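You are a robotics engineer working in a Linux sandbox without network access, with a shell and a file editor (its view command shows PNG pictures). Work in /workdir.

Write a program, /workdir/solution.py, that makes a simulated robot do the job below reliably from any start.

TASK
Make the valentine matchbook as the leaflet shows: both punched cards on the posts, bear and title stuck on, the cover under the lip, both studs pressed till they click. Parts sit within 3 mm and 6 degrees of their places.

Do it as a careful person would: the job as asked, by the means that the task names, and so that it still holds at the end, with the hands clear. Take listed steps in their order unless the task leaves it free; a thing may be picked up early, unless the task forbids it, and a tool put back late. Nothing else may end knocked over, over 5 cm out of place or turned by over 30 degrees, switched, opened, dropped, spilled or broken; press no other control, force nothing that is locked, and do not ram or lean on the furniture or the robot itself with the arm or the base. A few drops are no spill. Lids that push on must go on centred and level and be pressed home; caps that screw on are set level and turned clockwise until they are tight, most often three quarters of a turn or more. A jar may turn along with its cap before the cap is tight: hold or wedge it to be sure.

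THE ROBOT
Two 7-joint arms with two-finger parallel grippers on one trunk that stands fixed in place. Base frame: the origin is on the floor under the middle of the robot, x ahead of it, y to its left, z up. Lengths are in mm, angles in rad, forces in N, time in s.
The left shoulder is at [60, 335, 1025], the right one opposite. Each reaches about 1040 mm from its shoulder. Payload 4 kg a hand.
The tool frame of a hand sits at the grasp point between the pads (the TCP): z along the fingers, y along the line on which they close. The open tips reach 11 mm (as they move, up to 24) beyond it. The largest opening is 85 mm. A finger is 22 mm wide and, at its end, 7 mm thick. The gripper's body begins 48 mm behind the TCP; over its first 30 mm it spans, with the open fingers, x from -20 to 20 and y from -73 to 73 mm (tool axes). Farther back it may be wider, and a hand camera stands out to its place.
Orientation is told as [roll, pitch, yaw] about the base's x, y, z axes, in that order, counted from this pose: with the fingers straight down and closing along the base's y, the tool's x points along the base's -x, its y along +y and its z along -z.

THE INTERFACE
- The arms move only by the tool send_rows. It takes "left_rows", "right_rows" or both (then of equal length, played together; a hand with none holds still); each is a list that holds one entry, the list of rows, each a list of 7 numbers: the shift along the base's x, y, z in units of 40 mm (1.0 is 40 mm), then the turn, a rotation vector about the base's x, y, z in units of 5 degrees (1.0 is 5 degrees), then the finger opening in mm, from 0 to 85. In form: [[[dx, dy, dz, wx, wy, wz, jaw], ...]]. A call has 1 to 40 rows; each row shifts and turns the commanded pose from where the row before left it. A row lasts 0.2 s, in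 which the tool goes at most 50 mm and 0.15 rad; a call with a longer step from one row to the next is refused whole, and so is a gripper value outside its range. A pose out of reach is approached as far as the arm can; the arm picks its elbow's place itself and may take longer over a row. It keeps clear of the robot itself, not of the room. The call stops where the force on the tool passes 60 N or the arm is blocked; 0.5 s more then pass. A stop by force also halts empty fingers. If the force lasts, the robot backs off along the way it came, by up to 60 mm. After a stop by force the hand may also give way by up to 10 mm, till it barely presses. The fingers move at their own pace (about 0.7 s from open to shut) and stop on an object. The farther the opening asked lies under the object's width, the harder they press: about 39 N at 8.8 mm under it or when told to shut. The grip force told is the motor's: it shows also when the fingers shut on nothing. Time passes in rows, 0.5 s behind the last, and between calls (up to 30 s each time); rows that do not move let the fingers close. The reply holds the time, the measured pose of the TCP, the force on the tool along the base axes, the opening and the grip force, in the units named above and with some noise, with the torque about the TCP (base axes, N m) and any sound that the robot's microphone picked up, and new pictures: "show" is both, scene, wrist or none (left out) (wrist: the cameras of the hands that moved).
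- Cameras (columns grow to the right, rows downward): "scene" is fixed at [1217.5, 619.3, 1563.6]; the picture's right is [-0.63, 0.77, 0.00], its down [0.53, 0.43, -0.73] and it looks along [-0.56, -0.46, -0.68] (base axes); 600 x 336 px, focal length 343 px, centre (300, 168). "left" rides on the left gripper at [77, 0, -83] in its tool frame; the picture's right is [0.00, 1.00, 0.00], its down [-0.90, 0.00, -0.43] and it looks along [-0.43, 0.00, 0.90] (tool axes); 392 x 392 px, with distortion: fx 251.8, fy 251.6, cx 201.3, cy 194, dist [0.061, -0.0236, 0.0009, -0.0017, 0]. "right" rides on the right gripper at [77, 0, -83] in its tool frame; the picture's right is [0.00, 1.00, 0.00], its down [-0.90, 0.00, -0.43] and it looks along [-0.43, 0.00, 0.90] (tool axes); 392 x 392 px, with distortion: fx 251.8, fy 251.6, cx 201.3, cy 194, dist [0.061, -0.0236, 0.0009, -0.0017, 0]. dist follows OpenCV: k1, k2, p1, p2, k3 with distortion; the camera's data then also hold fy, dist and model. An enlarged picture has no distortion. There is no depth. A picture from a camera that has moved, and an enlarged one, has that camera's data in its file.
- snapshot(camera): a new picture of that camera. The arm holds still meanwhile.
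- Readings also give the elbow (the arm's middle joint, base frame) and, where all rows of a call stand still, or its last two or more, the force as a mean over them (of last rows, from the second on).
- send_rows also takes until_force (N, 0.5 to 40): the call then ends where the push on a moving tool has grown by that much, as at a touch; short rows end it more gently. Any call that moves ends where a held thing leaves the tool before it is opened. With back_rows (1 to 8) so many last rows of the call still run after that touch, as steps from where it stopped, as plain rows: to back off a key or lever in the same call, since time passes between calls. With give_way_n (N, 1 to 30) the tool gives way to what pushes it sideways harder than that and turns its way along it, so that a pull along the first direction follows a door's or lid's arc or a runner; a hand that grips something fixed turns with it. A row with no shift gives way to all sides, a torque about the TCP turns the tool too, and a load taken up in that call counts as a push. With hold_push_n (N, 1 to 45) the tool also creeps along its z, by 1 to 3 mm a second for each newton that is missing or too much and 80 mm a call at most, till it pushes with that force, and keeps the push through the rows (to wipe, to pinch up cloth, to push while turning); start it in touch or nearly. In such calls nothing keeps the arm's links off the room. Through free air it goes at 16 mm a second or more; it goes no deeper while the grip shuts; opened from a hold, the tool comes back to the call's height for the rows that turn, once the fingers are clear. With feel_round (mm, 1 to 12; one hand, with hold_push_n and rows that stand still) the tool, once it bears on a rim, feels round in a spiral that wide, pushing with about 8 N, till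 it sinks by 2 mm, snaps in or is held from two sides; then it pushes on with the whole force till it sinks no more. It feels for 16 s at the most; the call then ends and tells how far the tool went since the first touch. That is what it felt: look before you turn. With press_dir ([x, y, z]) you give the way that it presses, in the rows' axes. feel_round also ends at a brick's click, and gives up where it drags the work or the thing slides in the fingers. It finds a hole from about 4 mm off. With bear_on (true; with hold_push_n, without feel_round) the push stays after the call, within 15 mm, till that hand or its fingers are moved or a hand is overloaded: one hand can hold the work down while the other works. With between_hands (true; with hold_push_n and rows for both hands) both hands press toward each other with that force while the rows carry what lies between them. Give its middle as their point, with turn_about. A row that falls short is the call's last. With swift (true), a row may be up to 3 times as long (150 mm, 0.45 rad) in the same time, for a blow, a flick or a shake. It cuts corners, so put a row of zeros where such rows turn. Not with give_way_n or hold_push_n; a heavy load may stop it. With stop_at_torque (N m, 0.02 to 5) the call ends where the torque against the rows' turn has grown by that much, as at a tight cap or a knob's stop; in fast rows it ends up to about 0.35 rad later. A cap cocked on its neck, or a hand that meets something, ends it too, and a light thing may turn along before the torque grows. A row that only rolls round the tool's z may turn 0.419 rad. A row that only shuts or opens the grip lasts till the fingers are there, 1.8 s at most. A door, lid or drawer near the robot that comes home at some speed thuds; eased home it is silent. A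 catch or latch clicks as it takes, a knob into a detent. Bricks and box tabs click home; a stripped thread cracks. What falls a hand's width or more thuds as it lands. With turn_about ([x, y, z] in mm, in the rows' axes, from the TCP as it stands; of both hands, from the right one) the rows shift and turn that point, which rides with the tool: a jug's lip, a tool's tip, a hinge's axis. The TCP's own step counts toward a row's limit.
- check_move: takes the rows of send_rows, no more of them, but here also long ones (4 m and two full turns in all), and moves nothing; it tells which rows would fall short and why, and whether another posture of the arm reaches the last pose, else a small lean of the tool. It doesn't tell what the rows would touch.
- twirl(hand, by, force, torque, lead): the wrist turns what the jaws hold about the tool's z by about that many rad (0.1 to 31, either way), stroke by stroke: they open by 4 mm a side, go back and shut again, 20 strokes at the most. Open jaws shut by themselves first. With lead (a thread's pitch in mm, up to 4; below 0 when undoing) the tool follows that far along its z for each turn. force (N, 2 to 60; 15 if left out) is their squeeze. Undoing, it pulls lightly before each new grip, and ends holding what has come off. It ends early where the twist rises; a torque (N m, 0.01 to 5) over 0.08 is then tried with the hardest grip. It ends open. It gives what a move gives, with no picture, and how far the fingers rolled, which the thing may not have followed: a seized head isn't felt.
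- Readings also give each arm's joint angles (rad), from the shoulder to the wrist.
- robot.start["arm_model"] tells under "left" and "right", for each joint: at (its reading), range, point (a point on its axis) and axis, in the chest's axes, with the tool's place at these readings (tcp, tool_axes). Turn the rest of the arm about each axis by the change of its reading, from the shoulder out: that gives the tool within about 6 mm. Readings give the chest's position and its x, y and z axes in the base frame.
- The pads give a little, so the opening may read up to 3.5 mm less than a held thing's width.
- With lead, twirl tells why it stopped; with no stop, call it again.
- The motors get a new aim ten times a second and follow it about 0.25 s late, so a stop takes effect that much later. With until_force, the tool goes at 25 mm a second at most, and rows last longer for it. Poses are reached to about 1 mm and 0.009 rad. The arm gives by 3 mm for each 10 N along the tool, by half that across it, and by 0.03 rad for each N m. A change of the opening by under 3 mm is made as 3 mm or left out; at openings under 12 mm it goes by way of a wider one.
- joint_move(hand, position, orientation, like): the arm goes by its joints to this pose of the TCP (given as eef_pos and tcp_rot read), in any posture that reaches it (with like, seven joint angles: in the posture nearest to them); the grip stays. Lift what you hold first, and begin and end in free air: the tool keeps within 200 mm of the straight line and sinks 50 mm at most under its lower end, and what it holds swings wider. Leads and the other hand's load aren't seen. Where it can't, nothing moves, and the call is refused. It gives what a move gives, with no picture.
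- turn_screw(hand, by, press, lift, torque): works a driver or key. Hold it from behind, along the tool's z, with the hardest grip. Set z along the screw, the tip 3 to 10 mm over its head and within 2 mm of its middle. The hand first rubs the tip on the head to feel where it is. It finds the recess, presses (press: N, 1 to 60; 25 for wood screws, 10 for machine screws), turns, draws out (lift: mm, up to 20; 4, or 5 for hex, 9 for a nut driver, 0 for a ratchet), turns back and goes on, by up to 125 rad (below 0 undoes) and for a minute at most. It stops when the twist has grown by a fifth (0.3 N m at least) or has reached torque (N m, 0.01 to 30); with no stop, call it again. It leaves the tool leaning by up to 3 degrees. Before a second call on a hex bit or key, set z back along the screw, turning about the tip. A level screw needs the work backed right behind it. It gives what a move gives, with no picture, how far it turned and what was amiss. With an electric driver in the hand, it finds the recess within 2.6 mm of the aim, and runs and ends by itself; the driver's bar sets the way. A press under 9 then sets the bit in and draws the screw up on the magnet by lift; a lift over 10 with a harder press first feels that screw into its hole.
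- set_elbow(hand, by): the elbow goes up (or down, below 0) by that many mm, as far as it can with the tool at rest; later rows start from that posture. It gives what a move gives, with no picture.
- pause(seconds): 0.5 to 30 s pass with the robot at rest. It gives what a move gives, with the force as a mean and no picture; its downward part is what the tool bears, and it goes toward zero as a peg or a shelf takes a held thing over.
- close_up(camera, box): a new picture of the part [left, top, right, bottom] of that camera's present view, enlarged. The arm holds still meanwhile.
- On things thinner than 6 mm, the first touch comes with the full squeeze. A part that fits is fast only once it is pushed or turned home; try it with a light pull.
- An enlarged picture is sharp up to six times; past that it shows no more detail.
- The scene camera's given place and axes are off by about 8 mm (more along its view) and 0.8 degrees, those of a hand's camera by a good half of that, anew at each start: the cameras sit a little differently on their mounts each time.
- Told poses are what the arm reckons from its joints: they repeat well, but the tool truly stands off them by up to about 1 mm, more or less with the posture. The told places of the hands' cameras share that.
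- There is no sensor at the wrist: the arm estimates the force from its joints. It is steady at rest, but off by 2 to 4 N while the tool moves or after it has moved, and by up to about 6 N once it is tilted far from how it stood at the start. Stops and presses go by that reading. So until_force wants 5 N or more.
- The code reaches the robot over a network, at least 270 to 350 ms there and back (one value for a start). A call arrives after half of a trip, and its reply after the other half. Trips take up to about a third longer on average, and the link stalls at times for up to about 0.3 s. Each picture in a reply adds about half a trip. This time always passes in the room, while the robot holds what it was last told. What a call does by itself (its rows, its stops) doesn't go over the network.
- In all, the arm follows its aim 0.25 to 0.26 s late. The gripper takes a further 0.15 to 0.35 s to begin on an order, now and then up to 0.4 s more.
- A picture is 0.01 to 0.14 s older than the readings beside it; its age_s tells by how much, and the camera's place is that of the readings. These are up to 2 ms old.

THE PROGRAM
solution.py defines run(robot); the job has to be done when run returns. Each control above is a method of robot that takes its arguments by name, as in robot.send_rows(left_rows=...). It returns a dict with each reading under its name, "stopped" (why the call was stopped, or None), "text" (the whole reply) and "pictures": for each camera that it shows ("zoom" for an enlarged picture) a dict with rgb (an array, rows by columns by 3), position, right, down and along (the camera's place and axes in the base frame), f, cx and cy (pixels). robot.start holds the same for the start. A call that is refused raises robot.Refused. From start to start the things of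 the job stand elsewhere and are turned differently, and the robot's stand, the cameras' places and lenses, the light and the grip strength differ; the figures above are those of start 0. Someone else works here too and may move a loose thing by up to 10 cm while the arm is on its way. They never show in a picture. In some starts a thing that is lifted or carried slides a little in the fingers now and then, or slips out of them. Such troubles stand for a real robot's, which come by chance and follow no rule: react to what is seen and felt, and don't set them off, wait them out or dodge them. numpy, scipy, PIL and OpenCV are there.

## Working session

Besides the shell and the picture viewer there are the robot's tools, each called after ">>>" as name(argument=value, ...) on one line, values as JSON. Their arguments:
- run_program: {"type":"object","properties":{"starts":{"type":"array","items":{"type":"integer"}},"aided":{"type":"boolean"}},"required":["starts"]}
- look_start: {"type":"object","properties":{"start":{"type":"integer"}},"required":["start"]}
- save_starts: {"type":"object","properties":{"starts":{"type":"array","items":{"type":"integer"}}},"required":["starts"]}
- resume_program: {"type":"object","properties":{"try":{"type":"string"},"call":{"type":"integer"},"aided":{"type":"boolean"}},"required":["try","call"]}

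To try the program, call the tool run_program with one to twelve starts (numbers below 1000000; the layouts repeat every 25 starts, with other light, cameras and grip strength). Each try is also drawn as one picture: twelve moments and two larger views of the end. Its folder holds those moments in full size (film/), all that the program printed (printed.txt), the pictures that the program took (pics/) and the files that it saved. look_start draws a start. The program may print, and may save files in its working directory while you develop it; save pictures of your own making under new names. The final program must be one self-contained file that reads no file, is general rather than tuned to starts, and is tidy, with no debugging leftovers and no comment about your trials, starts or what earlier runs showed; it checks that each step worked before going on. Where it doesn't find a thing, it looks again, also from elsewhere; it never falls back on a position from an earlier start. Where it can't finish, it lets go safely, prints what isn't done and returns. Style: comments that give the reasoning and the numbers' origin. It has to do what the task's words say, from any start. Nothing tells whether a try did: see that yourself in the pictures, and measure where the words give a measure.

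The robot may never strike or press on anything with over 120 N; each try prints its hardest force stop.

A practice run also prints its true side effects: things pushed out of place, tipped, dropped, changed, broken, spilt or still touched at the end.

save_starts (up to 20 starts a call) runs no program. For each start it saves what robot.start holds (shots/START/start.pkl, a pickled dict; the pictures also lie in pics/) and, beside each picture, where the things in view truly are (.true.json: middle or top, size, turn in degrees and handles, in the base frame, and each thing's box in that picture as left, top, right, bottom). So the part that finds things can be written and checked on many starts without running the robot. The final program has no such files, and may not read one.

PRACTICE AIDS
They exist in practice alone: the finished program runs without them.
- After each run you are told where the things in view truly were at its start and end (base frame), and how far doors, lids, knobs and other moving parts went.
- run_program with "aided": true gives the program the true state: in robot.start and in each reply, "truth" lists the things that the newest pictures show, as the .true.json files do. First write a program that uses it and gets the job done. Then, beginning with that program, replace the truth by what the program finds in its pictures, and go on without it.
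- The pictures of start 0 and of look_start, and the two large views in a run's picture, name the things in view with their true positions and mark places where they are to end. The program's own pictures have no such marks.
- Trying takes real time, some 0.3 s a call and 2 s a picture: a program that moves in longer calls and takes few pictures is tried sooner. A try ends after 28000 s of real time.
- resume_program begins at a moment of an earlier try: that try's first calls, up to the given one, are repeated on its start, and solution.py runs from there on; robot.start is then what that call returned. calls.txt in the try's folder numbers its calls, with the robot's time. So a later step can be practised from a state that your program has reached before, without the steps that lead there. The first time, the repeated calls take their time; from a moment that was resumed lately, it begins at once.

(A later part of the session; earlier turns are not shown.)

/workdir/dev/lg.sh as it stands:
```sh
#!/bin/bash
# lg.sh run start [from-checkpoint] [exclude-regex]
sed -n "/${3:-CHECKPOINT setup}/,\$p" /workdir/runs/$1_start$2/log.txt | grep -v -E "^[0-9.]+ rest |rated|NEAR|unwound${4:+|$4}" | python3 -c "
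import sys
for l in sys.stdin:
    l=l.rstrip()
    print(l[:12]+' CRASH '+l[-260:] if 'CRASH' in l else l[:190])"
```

```bash
cd /workdir; dev/lg.sh 083 107 'CHECKPOINT stud2' | cut -c1-170; for s in 95 101 108 109 110 111 112 113 114 115 116; do echo $s; dev/lg.sh 083 $s 'CHECKPOINT stud2' | grep -E "pinned|pressed|misplaced title <\[-?[0-9]\.|TRUE wrap" | cut -c1-130; done
```

```text
699.7 CHECKPOINT stud2
709.5 book coarse <[0.62, 5.79, 7.3] y0.15 t0.0> 0.86
709.5    TRUE wrap foot fold:93.9 | wrap front cover:90.9 | wrap lip:84.7 | wrap spine:88.7 | wrap:[691, -76, 768] y180.0 t0
709.5 book <[1.01, 5.85, 7.64] y0.05 t0.0> 75
709.5 misplaced title <[-60.76, -236.2, -5.84] y-0.14 t0.0>
714.5 locate title <[-58.5, -264.41, 3.16] y-0.09 t0.0> 0.93
722.9 gripped right [0.0, 0.0, 0.0] 3.20 56.00 17.40 [-0.02, -0.16, 0.78] [0.5, -1.7, 0.9]
727.6 book <[1.66, 5.85, 7.66] y-0.06 t0.0> 46
739.8 lowered [-0.07, -0.36, 1.56] [0.3, -2.9, 1.2]
751.9 pinned 3.20 [0.74, -31.52, 10.33] [0.1, 1.8, 7.2] [0.8, -3.4, -2.1]
755.5 pressed [0.2, -31.84, 8.53] [1.1, -0.8, 6.7]
771.1 book coarse <[-0.34, 5.85, 7.3] y-0.06 t0.0> 0.86
771.1    TRUE wrap foot fold:96.5 | wrap front cover:93.8 | wrap lip:81.9 | wrap spine:85.7 | wrap:[691, -76, 768] y180.0 t0
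771.1 book <[0.72, 5.4, 7.68] y-0.01 t0.0> 77
771.1 skew 1.32 17
797.5 bears [-17.97, 42.49, 18.6] [1.9, -0.5, 10.4] [-18.17, -57.58, 1.48] [-0.4, -2.7, 2.3]
797.5    HINGE bears spine 85.8 cover 93.7 foot 97.1 lip 81.4 | [691.0, -76.0, 768.0] y180.0 t0
801.0 pushed [-17.56, 43.74, 18.67] [1.5, 1.0, 11.0] [-17.97, -52.31, 1.36] [1.1, -7.5, 4.4]
801.0    HINGE pushed spine 110.6 cover 68.6 foot 97.1 lip 81.4 | [691.0, -75.0, 768.0] y180.0 t0
818.4 book coarse <[0.72, 5.4, 7.3] y-0.01 t0.0> 0.85
818.4    TRUE wrap foot fold:97.5 | wrap front cover:78.5 | wrap lip:80.9 | wrap spine:100.9 | wrap:[691, -76, 768] y180.0 t0
818.4 book <[1.16, 5.28, 7.44] y-0.10 t0.0> 77
818.4 skew -0.70 19
821.6 book coarse <[1.16, 5.28, 7.3] y-0.10 t0.0> 0.87
821.6    TRUE wrap foot fold:97.5 | wrap front cover:78.5 | wrap lip:80.9 | wrap spine:100.9 | wrap:[691, -76, 768] y180.0 t0
821.6 book <[1.26, 5.41, 7.56] y-0.06 t0.0> 78
821.6 misplaced title <[-0.5, 2.0, 0.0] y0.75 t0.0>
821.6 CHECKPOINT title
821.6    TRUE red press stud:[674, -33, 780] y-147.0 t0 | red press stud:[710, -33, 780] y-32.0 t0 | title sticker:[691, -108, 777] y-180.0 t1
821.6    HINGE end spine 100.9 cover 78.5 foot 97.5 lip 80.9 | [691.0, -76.0, 768.0] y180.0 t0
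821.6 DONE
95
806.0    TRUE wrap foot fold:100.9 | wrap front cover:92.7 | wrap lip:77.1 | wrap spine:86.8 | wrap:[692, -28, 768] y-180.0 t0
849.5 pinned 3.20 [0.28, -32.04, 10.02] [1.4, 3.4, 8.3] [-1.2, 1.3, -1.6]
854.2 pressed [0.75, -32.42, 8.48] [2.2, 3.0, 6.3]
869.6    TRUE wrap foot fold:101.0 | wrap front cover:96.3 | wrap lip:76.9 | wrap spine:83.2 | wrap:[693, -28, 768] y-180.0 t0
872.9    TRUE wrap foot fold:101.0 | wrap front cover:96.3 | wrap lip:76.9 | wrap spine:83.2 | wrap:[693, -28, 768] y-180.0 t0
872.9 misplaced title <[0.5, -0.0, 0.0] y-0.00 t0.0>
101
724.3    TRUE wrap foot fold:94.1 | wrap front cover:93.7 | wrap lip:84.5 | wrap spine:85.8 | wrap:[640, -28, 768] y180.0 t0
752.6    TRUE wrap foot fold:94.9 | wrap front cover:93.7 | wrap lip:83.6 | wrap spine:85.8 | wrap:[640, -28, 768] y180.0 t0
755.7    TRUE wrap foot fold:94.9 | wrap front cover:93.7 | wrap lip:83.6 | wrap spine:85.8 | wrap:[640, -28, 768] y180.0 t0
781.7 misplaced title <[-9.14, -199.96, -18.0] y3.23 t0.0>
875.4 pinned 1.80 [-0.06, -32.48, 10.04] [-4.0, -1.1, 7.1] [-1.1, -0.4, -1.9]
880.5 pressed [0.21, -32.55, 8.41] [-3.6, 0.2, 4.8]
895.5    TRUE wrap foot fold:98.0 | wrap front cover:95.9 | wrap lip:80.3 | wrap spine:83.6 | wrap:[640, -28, 768] y180.0 t0
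898.6    TRUE wrap foot fold:98.0 | wrap front cover:95.9 | wrap lip:80.3 | wrap spine:83.6 | wrap:[640, -28, 768] y180.0 t0
898.6 misplaced title <[0.5, -0.0, 0.0] y0.00 t0.0>
108
845.4    TRUE wrap foot fold:101.2 | wrap front cover:91.2 | wrap lip:76.7 | wrap:[643, 23, 768] y180.0 t0
887.7 pinned 0.70 [0.32, -32.15, 9.92] [2.6, 0.1, 4.9] [-0.3, -2.1, -1.2]
893.1 pressed [0.31, -32.13, 9.0] [3.3, -0.4, 3.4]
908.5    TRUE wrap foot fold:101.3 | wrap front cover:92.1 | wrap lip:76.6 | wrap spine:87.4
912.1    TRUE wrap foot fold:101.3 | wrap front cover:92.1 | wrap lip:76.6 | wrap spine:87.4
912.1 misplaced title <[0.5, 1.0, 0.0] y0.00 t0.0>
109
706.9    TRUE wrap foot fold:101.0 | wrap front cover:89.4 | wrap lip:76.9 | wrap spine:90.1 | wrap:[691, -28, 768] y179.0 t0
748.4 pinned 0.10 [0.57, -31.74, 10.22] [0.6, -1.7, 4.7] [-0.2, 0.4, -2.9]
753.8 pressed [0.27, -31.54, 8.52] [0.9, -1.8, 3.4]
769.2    TRUE wrap foot fold:101.3 | wrap front cover:87.3 | wrap lip:76.6 | wrap spine:92.2 | wrap:[690, -29, 768] y179.0 t0
772.7    TRUE wrap foot fold:101.3 | wrap front cover:87.3 | wrap lip:76.6 | wrap spine:92.2 | wrap:[690, -29, 768] y179.0 t0
772.7 misplaced title <[0.0, 1.5, 0.0] y0.75 t0.0>
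110
708.5    TRUE wrap foot fold:100.9 | wrap front cover:91.7 | wrap lip:77.0 | wrap spine:87.8 | wrap:[641, -30, 768] y179.0 t0
750.6 pinned 0.50 [-0.32, -31.39, 10.4] [-0.5, 3.2, 5.9] [1.7, 0.8, 1.2]
756.0 pressed [-0.04, -31.75, 8.87] [0.2, 2.9, 4.5]
771.5    TRUE wrap foot fold:101.1 | wrap front cover:94.5 | wrap lip:76.8 | wrap spine:85.0 | wrap:[642, -31, 768] y179.0 t0
775.0    TRUE wrap foot fold:101.1 | wrap front cover:94.5 | wrap lip:76.8 | wrap spine:85.0 | wrap:[642, -31, 768] y179.0 t0
775.0 misplaced title <[0.0, 0.0, 0.0] y0.00 t0.0>
111
706.5    TRUE wrap foot fold:100.7 | wrap front cover:90.9 | wrap lip:77.3 | wrap spine:88.7 | wrap:[693, -77, 768] y180.0 t0
749.2 pinned -0.50 [0.01, -31.81, 10.06] [-2.2, 0.1, 4.1] [-0.6, 0.1, -3.3]
753.0 pressed [-0.24, -31.39, 8.83] [-1.4, 0.1, 2.2]
768.9    TRUE wrap foot fold:101.3 | wrap front cover:91.2 | wrap lip:76.6 | wrap spine:88.3 | wrap:[693, -77, 768] y180.0 t0
772.3    TRUE wrap foot fold:101.3 | wrap front cover:91.2 | wrap lip:76.6 | wrap spine:88.3 | wrap:[693, -77, 768] y180.0 t0
772.3 misplaced title <[0.0, 0.5, 0.0] y-0.00 t0.0>
112
700.2    TRUE wrap foot fold:100.8 | wrap front cover:91.4 | wrap lip:77.1 | wrap spine:88.1 | wrap:[693, -29, 768] y179.0 t0
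743.2 pinned 0.10 [-0.17, -31.51, 10.18] [-1.7, -0.8, 4.3] [0.7, 0.3, -4.3]
746.9 pressed [0.32, -31.76, 8.64] [-1.2, -1.0, 3.0]
762.2    TRUE wrap foot fold:101.1 | wrap front cover:91.6 | wrap lip:76.9 | wrap spine:87.9 | wrap:[694, -29, 768] y179.0 t0
765.5    TRUE wrap foot fold:101.1 | wrap front cover:91.6 | wrap lip:76.9 | wrap spine:87.9 | wrap:[694, -29, 768] y179.0 t0
765.5 misplaced title <[-0.0, 0.5, 0.0] y-0.00 t0.0>
113
703.6    TRUE wrap foot fold:101.2 | wrap front cover:92.0 | wrap lip:76.7 | wrap spine:87.5 | wrap:[640, -31, 768] y-180.0 t0
745.3 pinned 2.40 [-0.28, -31.91, 10.58] [0.7, 0.6, 6.5] [-2.3, -1.8, -4.7]
750.6 pressed [-0.37, -31.76, 8.95] [2.0, 0.2, 5.6]
765.9    TRUE wrap foot fold:101.4 | wrap front cover:93.4 | wrap lip:76.4 | wrap spine:86.1 | wrap:[640, -31, 768] y-180.0 t0
769.2    TRUE wrap foot fold:101.4 | wrap front cover:93.4 | wrap lip:76.4 | wrap spine:86.1 | wrap:[640, -31, 768] y-180.0 t0
769.2 misplaced title <[-0.0, 0.5, 0.0] y0.00 t0.0>
114
709.7    TRUE wrap foot fold:100.7 | wrap front cover:92.2 | wrap lip:77.3 | wrap spine:87.3 | wrap:[690, -132, 768] y-180.0 t0
755.5 pinned -1.60 [-0.29, -31.59, 10.07] [2.3, 0.3, 3.3] [-1.4, -0.3, -5.1]
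761.6 pressed [-0.19, -31.79, 8.47] [2.1, -0.6, 1.9]
777.5    TRUE wrap foot fold:100.8 | wrap front cover:90.2 | wrap lip:77.1 | wrap spine:89.4 | wrap:[690, -132, 768] y-180.0 t0
780.8    TRUE wrap foot fold:100.8 | wrap front cover:90.2 | wrap lip:77.1 | wrap spine:89.4 | wrap:[690, -132, 768] y-180.0 t0
780.8 misplaced title <[0.5, 0.5, 0.0] y0.00 t0.0>
115
689.2    TRUE wrap foot fold:100.4 | wrap front cover:92.2 | wrap lip:77.6 | wrap spine:87.3 | wrap:[642, 22, 768] y179.0 t0
730.7 pinned -1.60 [0.63, -31.43, 10.11] [-1.4, 3.5, 3.2] [4.0, 0.0, -3.8]
734.3 pressed [0.52, -30.66, 8.56] [-1.2, 2.6, 1.4]
749.2    TRUE wrap foot fold:101.3 | wrap front cover:92.9 | wrap lip:76.6 | wrap spine:86.6 | wrap:[642, 22, 768] y179.0 t0
752.3    TRUE wrap foot fold:101.3 | wrap front cover:92.9 | wrap lip:76.6 | wrap spine:86.6 | wrap:[642, 22, 768] y179.0 t0
752.3 misplaced title <[-0.0, 0.5, 0.0] y0.00 t0.0>
116
715.1    TRUE wrap foot fold:99.8 | wrap front cover:90.6 | wrap lip:78.2 | wrap spine:88.9 | wrap:[591, -28, 768] y179.0 t0
758.9 pinned -0.30 [-0.35, -32.09, 10.1] [-0.4, 1.5, 5.3] [0.4, 1.6, 0.8]
762.6 pressed [-0.33, -31.95, 8.36] [0.6, 1.6, 2.9]
778.2    TRUE wrap foot fold:101.0 | wrap front cover:90.6 | wrap lip:76.9 | wrap spine:88.9
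781.7    TRUE wrap foot fold:101.0 | wrap front cover:90.6 | wrap lip:76.9 | wrap spine:88.9
781.7 misplaced title <[0.5, -0.0, 0.0] y-0.00 t0.0>
```

```bash
cd /workdir; ls; ls src dev; wc -l src/*.py; grep -n "spine_lean\|square_spine" src/*.py
```

```text
__pycache__
dev
pics
runs
shots
solution.py
src
start0
dev:
base.py
bench.py
build.sh
dbg.py
drop.py
e1.py
e2.py
e3.py
e4.py
e5.py
e6.py
e7.py
e8.py
e9.py
ed.py
final.py
hh.py
last.sh
lay.py
leaf34.png
lg.sh
mc_stud.py
mont.py
off.py
pt.py
sm.sh
stitch.py
t_hole.py
t_hunt.py
t_insp.py
t_socket.py
t_spine.py
t_stud.py
util.py

src:
a_base.py
b_kit.py
c_job.py
d_parts.py
e_folds.py
f_studs.py
g_main.py
  480 src/a_base.py
  207 src/b_kit.py
  170 src/c_job.py
  423 src/d_parts.py
  139 src/e_folds.py
  364 src/f_studs.py
   81 src/g_main.py
 1864 total
src/d_parts.py:342:    def spine_lean(self):
src/d_parts.py:350:    def square_spine(self):
src/d_parts.py:417:            if not self.closed or self.spine_lean() < 1.1:
src/d_parts.py:419:            self.square_spine()
```

```bash
cd /workdir; cat src/d_parts.py
```

```text
# ---------------------------------------------------------------- cards and stickers

PITCH = 4.5     # a card is threaded holes first: at this slope they reach the bottom with the finger tips


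class Book(Bench):
    """Keeping track of the book, which lies loose and creeps when it is touched, and of what lies about."""

    def __init__(self, robot):
        super().__init__(robot)
        self.closed = False
        self.parts = [Card("blue card", CARD, bed=(35, 185), place=(0, 2, 1.2)),
                      Card("pink card", CARD, bed=(35, -245), place=(0, 2, 2.4)),
                      Sticker("bear", BEAR, bed=(-60, 168), place=(0, -7.5, 4.8), hold=-8, pin=17,
                              route=[(-60, 118), (0, 118)]),
                      Title("title", TITLE, bed=(-60, -265), place=(0, -35, 9), hold=0, pin=3, route=[(-12, -265)])]

    def set_up(self):
        super().set_up()
        for part in self.parts:
            part.frame = self.board.moved(part.bed)

    def things(self, but=None):
        """Boxes for all that a part may lie on or a finger run into, in the board's frame."""
        body, top = (CLOSED, COVER_TOP) if self.closed else (WRAP, 0)
        half, post_top = (7, STUD_TOP) if self.closed else (3, POST_TOP)
        shapes = [self.book(body.corners + top * UP)]
        shapes += [self.book([(x - half, y - half, post_top), (x + half, y + half, post_top)]) for x, y in POSTS]
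        shapes += [part.frame(part.outline.corners) for part in self.parts if part is not but]
        return ROOM[:2] + FIXTURES + [bounds(self.board.local(points)) for points in shapes]

    def move_book(self, frame):
        self.book = Frame(vec(*frame.origin[:2], self.book.origin[2]), frame.level().axes)

    def fit_book(self, picture):
        outline, frame, reach, along = WRAP, self.book, 6, 5
        if self.closed:                     # its cover may be skewed, so the red lip alone tells the place along y
            frame = fit(picture, picture.redness(), raised(self.book, COVER_TOP), LIP, 4)[0]
            outline, reach, along = CLOSED, 2.5, 0.01
        frame, agree = fit(picture, picture.red(), frame, outline, reach, vec(5, along, 0.2, 0.05, 0.05, 3))
        log("book", frame.seen_from(self.board), agree.sum())
        if agree.sum() < 25:
            raise Failure("the wrap is no longer where it was")
        self.move_book(frame)

    def measure_book(self, arm):
        """From where the hand stands. Gives the picture."""
        picture = arm.zoom(self.book((CLOSED if self.closed else WRAP).corners), margin=20)
        self.fit_book(picture)
        return picture

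    def look_at_book(self):
        """Find the book within 10 cm of where it was, in a view that no hand hides."""
        arm = self.right
        self.make_way(arm)
        self.travel(arm, self.viewpoint(arm, self.book(0, 0 if self.closed else -30, 0), -90, 270, 25, -90, aside=25), jaw=85)
        picture = arm.snapshot()
        image, outline, height = (picture.redness(), LIP, COVER_TOP) if self.closed else (picture.red(), WRAP, 0)
        frame, score = search(picture, image, raised(self.book, height), (100, 100), outline, range(-21, 22, 3))
        log("book coarse", frame.seen_from(self.board), score)
        if score > 0.55:                    # else a fallen part spoils its shape, and its edges have to tell
            self.move_book(frame)
        truth(arm.robot, "wrap", cam="right")
        return self.measure_book(arm)

    def see_socket(self, picture, x):
        """The mouth of the post at x: a grey spot in a ring of brass, which the red lip may partly cover."""
        def contrast(flat, mouth, *_):
            ring = widened(mouth, 7) - mouth
            return cv2.matchTemplate(flat, ring / ring.sum() - mouth / mouth.sum(), cv2.TM_CCORR)

        image = np.clip(picture.yellowness() + self.closed * picture.redness(), 0, 0.2)
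        socket, score = sweep(picture, image, self.book.moved((x, 43, POST_TOP)), (7, 7), SOCKET, [0], 0.1, contrast)
        log("socket", self.book.local(socket.origin), score)
        if score < (0.09 if self.closed else 0.02):     # a mouth gives 0.12 or more in the lip, 0.03 or more in the open
            raise Failure("a post's mouth is not to be seen")
        return socket

    def find_posts(self, picture):
        """The wrap's edges give its frame; the posts, which matter most, refine it unless they are hidden."""
        self.fit_book(picture)
        with suppress(Failure):
            a, b = (self.book.local(self.see_socket(picture, x).origin) - (x, 43, POST_TOP) for x in (18, -18))
            if np.linalg.norm(a - b) < 1.5:
                self.book = self.book.moved((a + b) / 2)

    def on_book(self, part, end=82):
        """Whether a part's middle lies on the book, short of this y."""
        x, y, z = self.book.local(part.frame.origin)
        return abs(x) < 35 and (-53 if self.closed else -147) < y < end and z > -3

    def bear_on(self, spot, force, step=1.0):
        """The left hand comes down on a spot of the book and stays there."""
        pose = posed(CORNER, self.book.axes @ PRESSER, self.book(spot))
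        self.travel(self.left, raised(pose, 15), jaw=0, height=25)
        self.left.lower(pose, 8, 2)
        if not self.left.press(force, step, depth=16):
            raise Failure("the left hand does not get a hold on the book")

    def hold_book(self, part=None):
        """On the shut cover, between the posts, or beside a part that lies there."""
        x, y, _ = self.book.local(part.frame.origin) if part else (0, 0, 0)
        beside = (x - 24 if x > -4 else x + 24, y + 20, 2.4)
        self.bear_on((0, 15, COVER_TOP) if self.closed else (0, 46, 2.4) if y < 5 else beside, 6, step=2)

    def lift_left(self):
        """Take the left hand off the book without dragging it."""
        self.left.ease()
        self.left.shift(12 * UP, speed=3, rest=0)
        self.left.shift(self.book.axes @ vec(-20, 35, 25))


class Fetching(Book):
    """Finding a flat part and taking it, on its bed or wherever it has come to lie."""

    def look_down(self, arm, point, distance):
        """With the camera straight above, a thing's place in the picture does not depend on its height."""
        toward = bearing(arm.shoulder - point)
        self.make_way(arm)
        self.travel(arm, self.viewpoint(arm, point, toward, distance, 25, toward, aside=25), jaw=85)

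    def rests(self, part, frame):
        """The ways in which a part can rest here: as low as the ground allows, tipped over an edge or just beside it."""
        frame = frame.level()
        points, plane = self.board.local(frame(part.area)), np.column_stack([np.ones(len(part.area)), part.area[:, :2]])
        rises = [heights(grown(self.things(part), doubt, 0), points) + part.outline.thickness - points[:, 2] for doubt in (0, -3)]
        solutions = [linprog([1, *weight], -plane, -rise, bounds=(None, None)).x
                     for rise in rises for weight in ((0, 0), (3, 0), (-3, 0), (0, 3), (0, -3))]
        for z, along_x, along_y in dict.fromkeys(tuple(solution.round(3)) for solution in solutions):
            yield frame.moved(z * UP, np.degrees(np.arctan([along_y, -along_x, 0])))

    def look_closely(self, part, guess):
        """Whether the part lies within 16 mm of a guess. If so, its frame is brought up to date."""
        arm = self.right
        self.look_down(arm, guess.origin, 170)
        picture = arm.zoom(guess(part.outline.corners), margin=25)
        frame, likeness = part.hunt(picture, guess, (16, 16), range(-15, 16, 3), 1)
        frame, score = max((part.see(picture, rest) for rest in self.rests(part, frame)), key=lambda seen: seen[1])
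        log("found", part.name, frame.seen_from(self.board), rotvec(frame.level().axes.T @ frame.axes), likeness, score); keep("found", picture, frame=frame)
        truth(arm.robot, part.name.split()[0] + " p", "padded " + part.name, cam=arm.side)
        if likeness > 0.5 and score > 0.6:
            part.frame, part.face, part.lost = frame, part.face or (picture, frame), False
        return not part.lost

    def find_part(self, part):
        """Look where it last lay; else over the board and the table round it, then closely at the likeliest spots."""
        if self.look_closely(part, part.frame):
            return
        spots = []
        for y in (200, 60, -90, -240):
            around = self.board.moved((-10, y, -2))
            self.look_down(self.right, around.origin, 280)
            picture = self.right.snapshot(); keep("tile", picture)
            spots.append(part.hunt(picture, around, (130, 100), part.yaws, 2))
        log("spotted", part.name, *[v for f, s in spots for v in (self.board.local(f.origin)[:2].round(), s)])
        if part.face is None:               # its shape alone does not tell it from another part
            spots = [spot for spot in spots
                     if not any(near(spot[0].origin, other.frame.origin) for other in self.parts if other is not part)]
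        for frame, _ in sorted(spots, key=lambda spot: -spot[1])[:3]:
            with self.guarded():
                if self.look_closely(part, frame):
                    return
        raise Failure(f"the {part.name} is nowhere to be seen")

    def choose_grip(self, part, frame, grips, end, spin=0):
        """The first grip (arm, point, axes, width, opening, depth) that has room at the part and can bring it to `end`.

        The fingers close across the part's x, or across its y if the grip is spun by a quarter turn.
        """
        boxes, spun, width = grown(self.things(part), 1.5, 0), turn(spin * UP), 2 * part.half[int(spin != 0)]
        arms = [(self.right, -90)] + [(self.left, 90)] * isinstance(part, Card)
        for depth, spare, (y, lean), (arm, toward) in itertools.product((part.depth, part.least_depth), (12, 5), grips, arms):
            point, axes, opening = spun @ vec(0, y, 0), spun @ orient(-90, lean, toward), width + spare
            start, goal = (pinch(f(point), f.axes @ axes, width, depth) for f in (frame, end))
            if (all(self.free(arm, raised(start, up), jaw, boxes, 0.3) for up, jaw in ((0, width), (0, opening), (25, opening)))
                    and all(self.free(arm, raised(goal, up), opening) for up in (0, 25))):
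                return arm, point, axes, width, opening, depth
        return None

    def pick(self, part, arm, point, axes, width, opening, depth):
        """Pinch a part by its edges and lift it. Gives its frame in the tool's."""
        def pose():
            return pinch(part.frame(point), part.frame.axes @ axes, width, depth)

        part.lost = True                    # until it is seen in its place
        part.misses += 1
        self.make_way(arm)
        self.travel(arm, raised(pose(), 25), jaw=opening)
        picture = arm.zoom(part.frame(part.outline.corners), margin=12)
        frame, score = part.see(picture, part.frame)
        log("locate", part.name, frame.seen_from(self.board), score)
        if score < 0.55:
            raise Failure(f"the {part.name} is not where it was")
        part.frame = frame
        arm.lower(pose(), 8, 3, 0)
        if depth < part.depth:              # there is ground under its edges, and the finger tips have to scrape it
            arm.press(3, step=0.7, depth=7)
            log("scraped", arm.tool.origin - pose().origin, arm.aim.origin - pose().origin, arm.reading("ft_force"), arm.lean_and_yaw(axes))
            arm.shift((tip(width) - tip(opening)) * UP, speed=2, rest=0)
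        arm.seize(width, width - 3, width - 6)          # gently, lest a card buckle
        log("gripped", arm.side, point, depth, arm.reading("grip_width"), arm.reading("grasp_force"), arm.tool.origin - pose().origin, arm.reading("ft_force"))
        held = part.frame.seen_from(arm.tool)
        if isinstance(part, Sticker) and self.on_book(part, end=55):    # its glue may have taken there
            self.hold_book(part)
            arm.shift(10 * UP, speed=1)
            log("peeled", arm.reading("ft_force"), arm.tool.origin - pose().origin)
            self.lift_left()
        else:
            arm.shift(10 * UP, speed=5)
        part.misses = 0
        return held

    def plan_slide(self, part, end):
        """A shift after which a card lies flat and can be pinched: off a slope, or part way over an edge."""
        boxes, start = self.things(part), part.frame
        level = self.board.local(start.origin)[2] - part.outline.thickness
        if start.axes[2, 2] < 0.99:         # it leans by over 8 degrees
            foot = Frame(start.origin + 28 * heading(bearing(start.axes[:, 2])), start.axes)
            return next(self.rests(part, foot)).origin - start.origin
        middle = np.array([10 * heading(a) for a in range(0, 360, 45)])
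        for angle, distance in itertools.product(sorted(range(-180, 180, 15), key=abs), range(8, 150, 4)):
            way = heading(self.book.yaw - 90 + angle)
            short, *path = [Frame(start.origin + step * way, start.axes) for step in np.r_[distance - 6, np.linspace(0, distance, 6)[1:]]]
            if (heights(boxes, self.board.local(path[-1](middle))).min() > level - 2
                    and all(heights(boxes, self.board.local(frame(part.area[::3]))).max() < level + 1 for frame in path)
                    and self.choose_grip(part, short, part.grips()[:9], end)):
                return distance * way
        raise Failure(f"no hand can take the {part.name} as it lies")

    def slide(self, part, shift):
        """Drag a card by the finger tips, set behind its middle so that they stay over firm ground."""
        arm, jaw, way = self.right, 28, shift / np.linalg.norm(shift)
        spot = vec(*-(way @ part.frame.axes)[:2] * (part.half - 20), 0)
        pose = posed(vec(-11, 0, tip(jaw)), self.board.axes @ orient(-90, 45, -90), part.frame(spot))
        on_book = self.on_book(part, end=5)
        part.lost = True
        self.make_way(arm)
        self.travel(arm, raised(pose, 25), jaw=jaw)
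        if on_book:
            self.hold_book()
        arm.lower(pose, 10, 5)
        arm.press(3, step=1, depth=12)
        arm.shift(1.25 * shift + 5 * way, speed=5)      # it creeps under the fingers by a fifth of the way, and they give
        log("slid", self.board.local(part.frame.origin + shift), arm.reading("ft_force"))
        arm.shift(20 * UP, speed=4)
        if on_book:
            self.lift_left()
            self.look_at_book()

    @staticmethod
    def carry(arm, held, stops):
        arm.go(*[carrying(held, stop) for stop in stops])

    def return_to_bed(self, part, grip):
        arm, held = grip[0], self.pick(part, *grip)
        part.frame = self.board.moved(part.bed)
        self.travel(arm, carrying(held, raised(part.frame, 12)), height=15)
        arm.lower(carrying(held, part.frame), 5, 0)
        arm.release(arm.reading("grip_width") + 12)
        arm.shift(25 * UP, speed=4)

    def take(self, part, end):
        """Get hold of a part so that it can be brought to `end`. Gives the arm and the part's frame in the tool's.

        If it lies badly, any grip will do to put it back on its bed. A card can be slid, too; a sticker clings.
        """
        upright, bed = [(y, lean) for lean in (0, 20, -20) for y in part.spots], self.board.moved(part.bed)
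        for _ in range(4):
            if part.lost:
                self.find_part(part)
            direct = self.choose_grip(part, part.frame, part.grips(), end)
            grips = list(filter(None, [direct, *(self.choose_grip(part, part.frame, upright, bed, spin) for spin in part.spins)]))
            if grips:
                grip = grips[part.misses % len(grips)]      # after a miss, another kind of grip
                if grip is direct:
                    return grip[0], self.pick(part, *grip)
                self.return_to_bed(part, grip)
            elif isinstance(part, Card):
                self.slide(part, self.plan_slide(part, end))
        raise Failure(f"the {part.name} cannot be brought to where a hand can take it")


class Placing(Fetching):
    """Putting the flat parts on the book."""

    def misplacement(self, part):
        """How far a part lies off its place, as a share of what is allowed."""
        error = part.frame.seen_from(self.book.moved(part.place))
        log("misplaced", part.name, error)
        return max(np.linalg.norm(error.origin) / 3, np.linalg.norm(rotvec(error.axes)) / 6)

    def thread_card(self, part):
        def place(height, back=0.0):
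            """The card with its holes' upper rims at this height over the posts' feet."""
            return self.book.moved((0, 43 - back, height), (-PITCH, 0, 0)).moved((0, -41, 0))

        def look():
            return arm.zoom(self.book([(x, y, 4) for x in (-35, 35) for y in (15, 82)]), margin=5)

        def card():
            return held.carried_by(arm.tool)

        if part.lost:
            self.find_part(part)
            if self.misplacement(part) < 0.7:   # it has fallen over the posts just right; on top of them it would lie 3 mm higher
                self.check_card(self.right, part)
                return
        arm, held = self.take(part, place(POST_TOP))
        for _ in range(6):
            # High up the card hides the wrap, and its edges show against the dark mat.
            self.travel(arm, carrying(held, place(45)), height=25)
            held = part.follow(arm.zoom(card()(CARD.corners)), card(), vec(1, 5, 2, 4, 2, 1), 5)[0].seen_from(arm.tool)
            # Just short of the posts, one picture holds both them and the holes.
            arm.lower(carrying(held, place(POST_TOP + 3, back=14)), 6, 0)
            picture = look()
            self.find_posts(picture)
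            held = part.follow(picture, card(), vec(2, 3, 0.05, 0.05, 0.5, 1))[0].seen_from(arm.tool)
            arm.lower(carrying(held, place(POST_TOP + 2)), 5, 3, 1.5, 0)
            log("above", self.book.local(card()(0, 41, 0)))
            arm.shift(-4.5 * UP, speed=1)
            holes = self.book.local(part.follow(look(), card(), vec(2, 0.1, 0.05, 5, 0.5, 1))[0](0, 41, 0))
            log("holes", holes)
            if holes[2] < POST_TOP - 0.7:
                break
            arm.shift(10 * UP, speed=3)
        else:
            raise Failure(f"the {part.name} does not go onto the posts")
        arm.release(part.width + 7)
        arm.shift(25 * UP, speed=8)
        self.check_card(arm, part)

    def check_card(self, arm, part):
        picture = arm.zoom(self.book([(x, y, 0) for x in (-35, 35) for y in (-46, 82)]), margin=5)
        self.fit_book(picture)
        part.frame, score = part.follow(picture, self.book.moved(part.place), vec(2, 3, 0.3, 1, 0.3, 2))
        if score < 0.3 or self.misplacement(part) > 1:
            raise Failure(f"the {part.name} lies off its place")
        part.frame, part.lost = self.book.moved(part.place), False

    def spine_lean(self):
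        """By how much the shut cover overhangs its place; each millimetre is 8 degrees of the spine."""
        picture, cover = self.look_at_book(), raised(self.book, COVER_TOP)
        seen, rays, _ = trace(picture, picture.rgb[..., 2], cover, CLOSED, 4.5)     # it is bluer than plinth and mat
        overhangs = misfit(picture.eye, cover, CLOSED, seen, rays, 1)[CLOSED.normals[seen, 1] < 0]
        log("skew", np.median(overhangs), len(overhangs))
        return np.median(overhangs) if len(overhangs) >= 5 else 0.0

    def square_spine(self):
        """The left hand holds the book by a stud. The right fingers lean into the spine by as much as it will spring back."""
        arm, along = self.right, self.book.axes[:, 1]
        start = posed(vec(11, 0, tip(0)), self.book.axes @ orient(-90, 12, 90), self.book(-18, -58, 1.5))
        self.travel(arm, raised(start, 20), jaw=0)
        self.bear_on((-18, 43, STUD_TOP), 6)
        arm.lower(start, 8, 3, 0)
        log("bears", self.book.local(self.left.tool(CORNER)), self.left.reading("ft_force"), self.book.local(arm.tool(11, 0, tip(0))), arm.reading("ft_force")); hinges(self.left.robot, "bears")
        arm.shift(8 * along, speed=1, rest=2)           # to the spine's foot, and 1.5 mm more for the arm's give
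        log("pushed", self.book.local(self.left.tool(CORNER)), self.left.reading("ft_force"), self.book.local(arm.tool(11, 0, tip(0))), arm.reading("ft_force")); hinges(self.left.robot, "pushed")
        arm.shift(-6 * along, speed=2, rest=0)
        arm.shift(20 * UP)
        self.lift_left()

    def hand_over(self, part):
        """A sticker's glue clings to fingers, so the left hand pins it down before the right one opens.

        The glue takes at a touch. The shut book's spine bears the press like a column and gives way from about 5 N on.
        """
        left, right, unloaded = self.left, self.right, self.left.support
        left.press(4, step=1)
        log("pinned", unloaded, self.book.local(left.tool(CORNER)), left.reading("ft_force"), right.reading("ft_force"))
        spot = left.tool.origin
        right.release(part.width + 7)
        right.shift(-1.5 * UP, speed=1)     # the open fingers keep the book down, should the sticker cling to the left ones
        for _ in range(4):
            if left.support - unloaded < (2.5 if self.closed else 6):
                left.steer(spot, 1)
        log("pressed", self.book.local(left.tool(CORNER)), left.reading("ft_force"))
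        self.lift_left()
        right.shift(self.book.axes @ vec(0, -10, 25), speed=5)

    def stick(self, part):
        def place():
            return self.book.moved(part.place)

        def see(guess):
            frame, score = part.see(arm.zoom(place()(part.outline.corners), margin=20), guess)
            if score < 0.6:
                raise Failure(f"the {part.name} is not over its place")
            return frame

        def pin(x, y, z):
            return posed(CORNER, self.book.axes @ PRESSER, place()(x, part.pin + y, z))

        arm, gap = self.right, 1.6          # the finger tips reach 1.2 mm under the sticker
        self.look_at_book()
        if part.lost:
            self.find_part(part)
        if self.misplacement(part) < 0.8:   # it has fallen just right
            self.rest(arm)
            self.bear_on(part.place + (0, part.pin, 0), 3)
            self.lift_left()
        else:
            held = self.take(part, place())[1]
            from_bed = np.linalg.norm(self.board.local(part.frame.origin) - part.bed) < 15
            stops = [self.board.moved((x, y, 0)) for x, y in part.route] * int(from_bed) + [place()]
            level = place().origin[2] + 10
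            self.carry(arm, held, [raised(frame, level - frame.origin[2]) for frame in [part.frame] + stops])
            self.measure_book(arm)
            self.travel(self.left, pin(-20, 40, 30), jaw=0)
            held = see(held.carried_by(arm.tool)).seen_from(arm.tool)
            arm.lower(carrying(held, place()), 8, 4, gap)
            log("lowered", place().local(held.carried_by(arm.tool).origin), arm.reading("ft_force"))
            self.left.lower(pin(0, 0, gap), 12, 2)
            self.hand_over(part)
        for _ in range(2):
            if not self.closed or self.spine_lean() < 1.1:
                break
            self.square_spine()
        self.look_at_book()
        part.frame, part.lost = see(place()), False
        if self.misplacement(part) > 1:     # pulling it off again would spoil the book
            print(f"not done: the {part.name} has stuck a little off its place")
```

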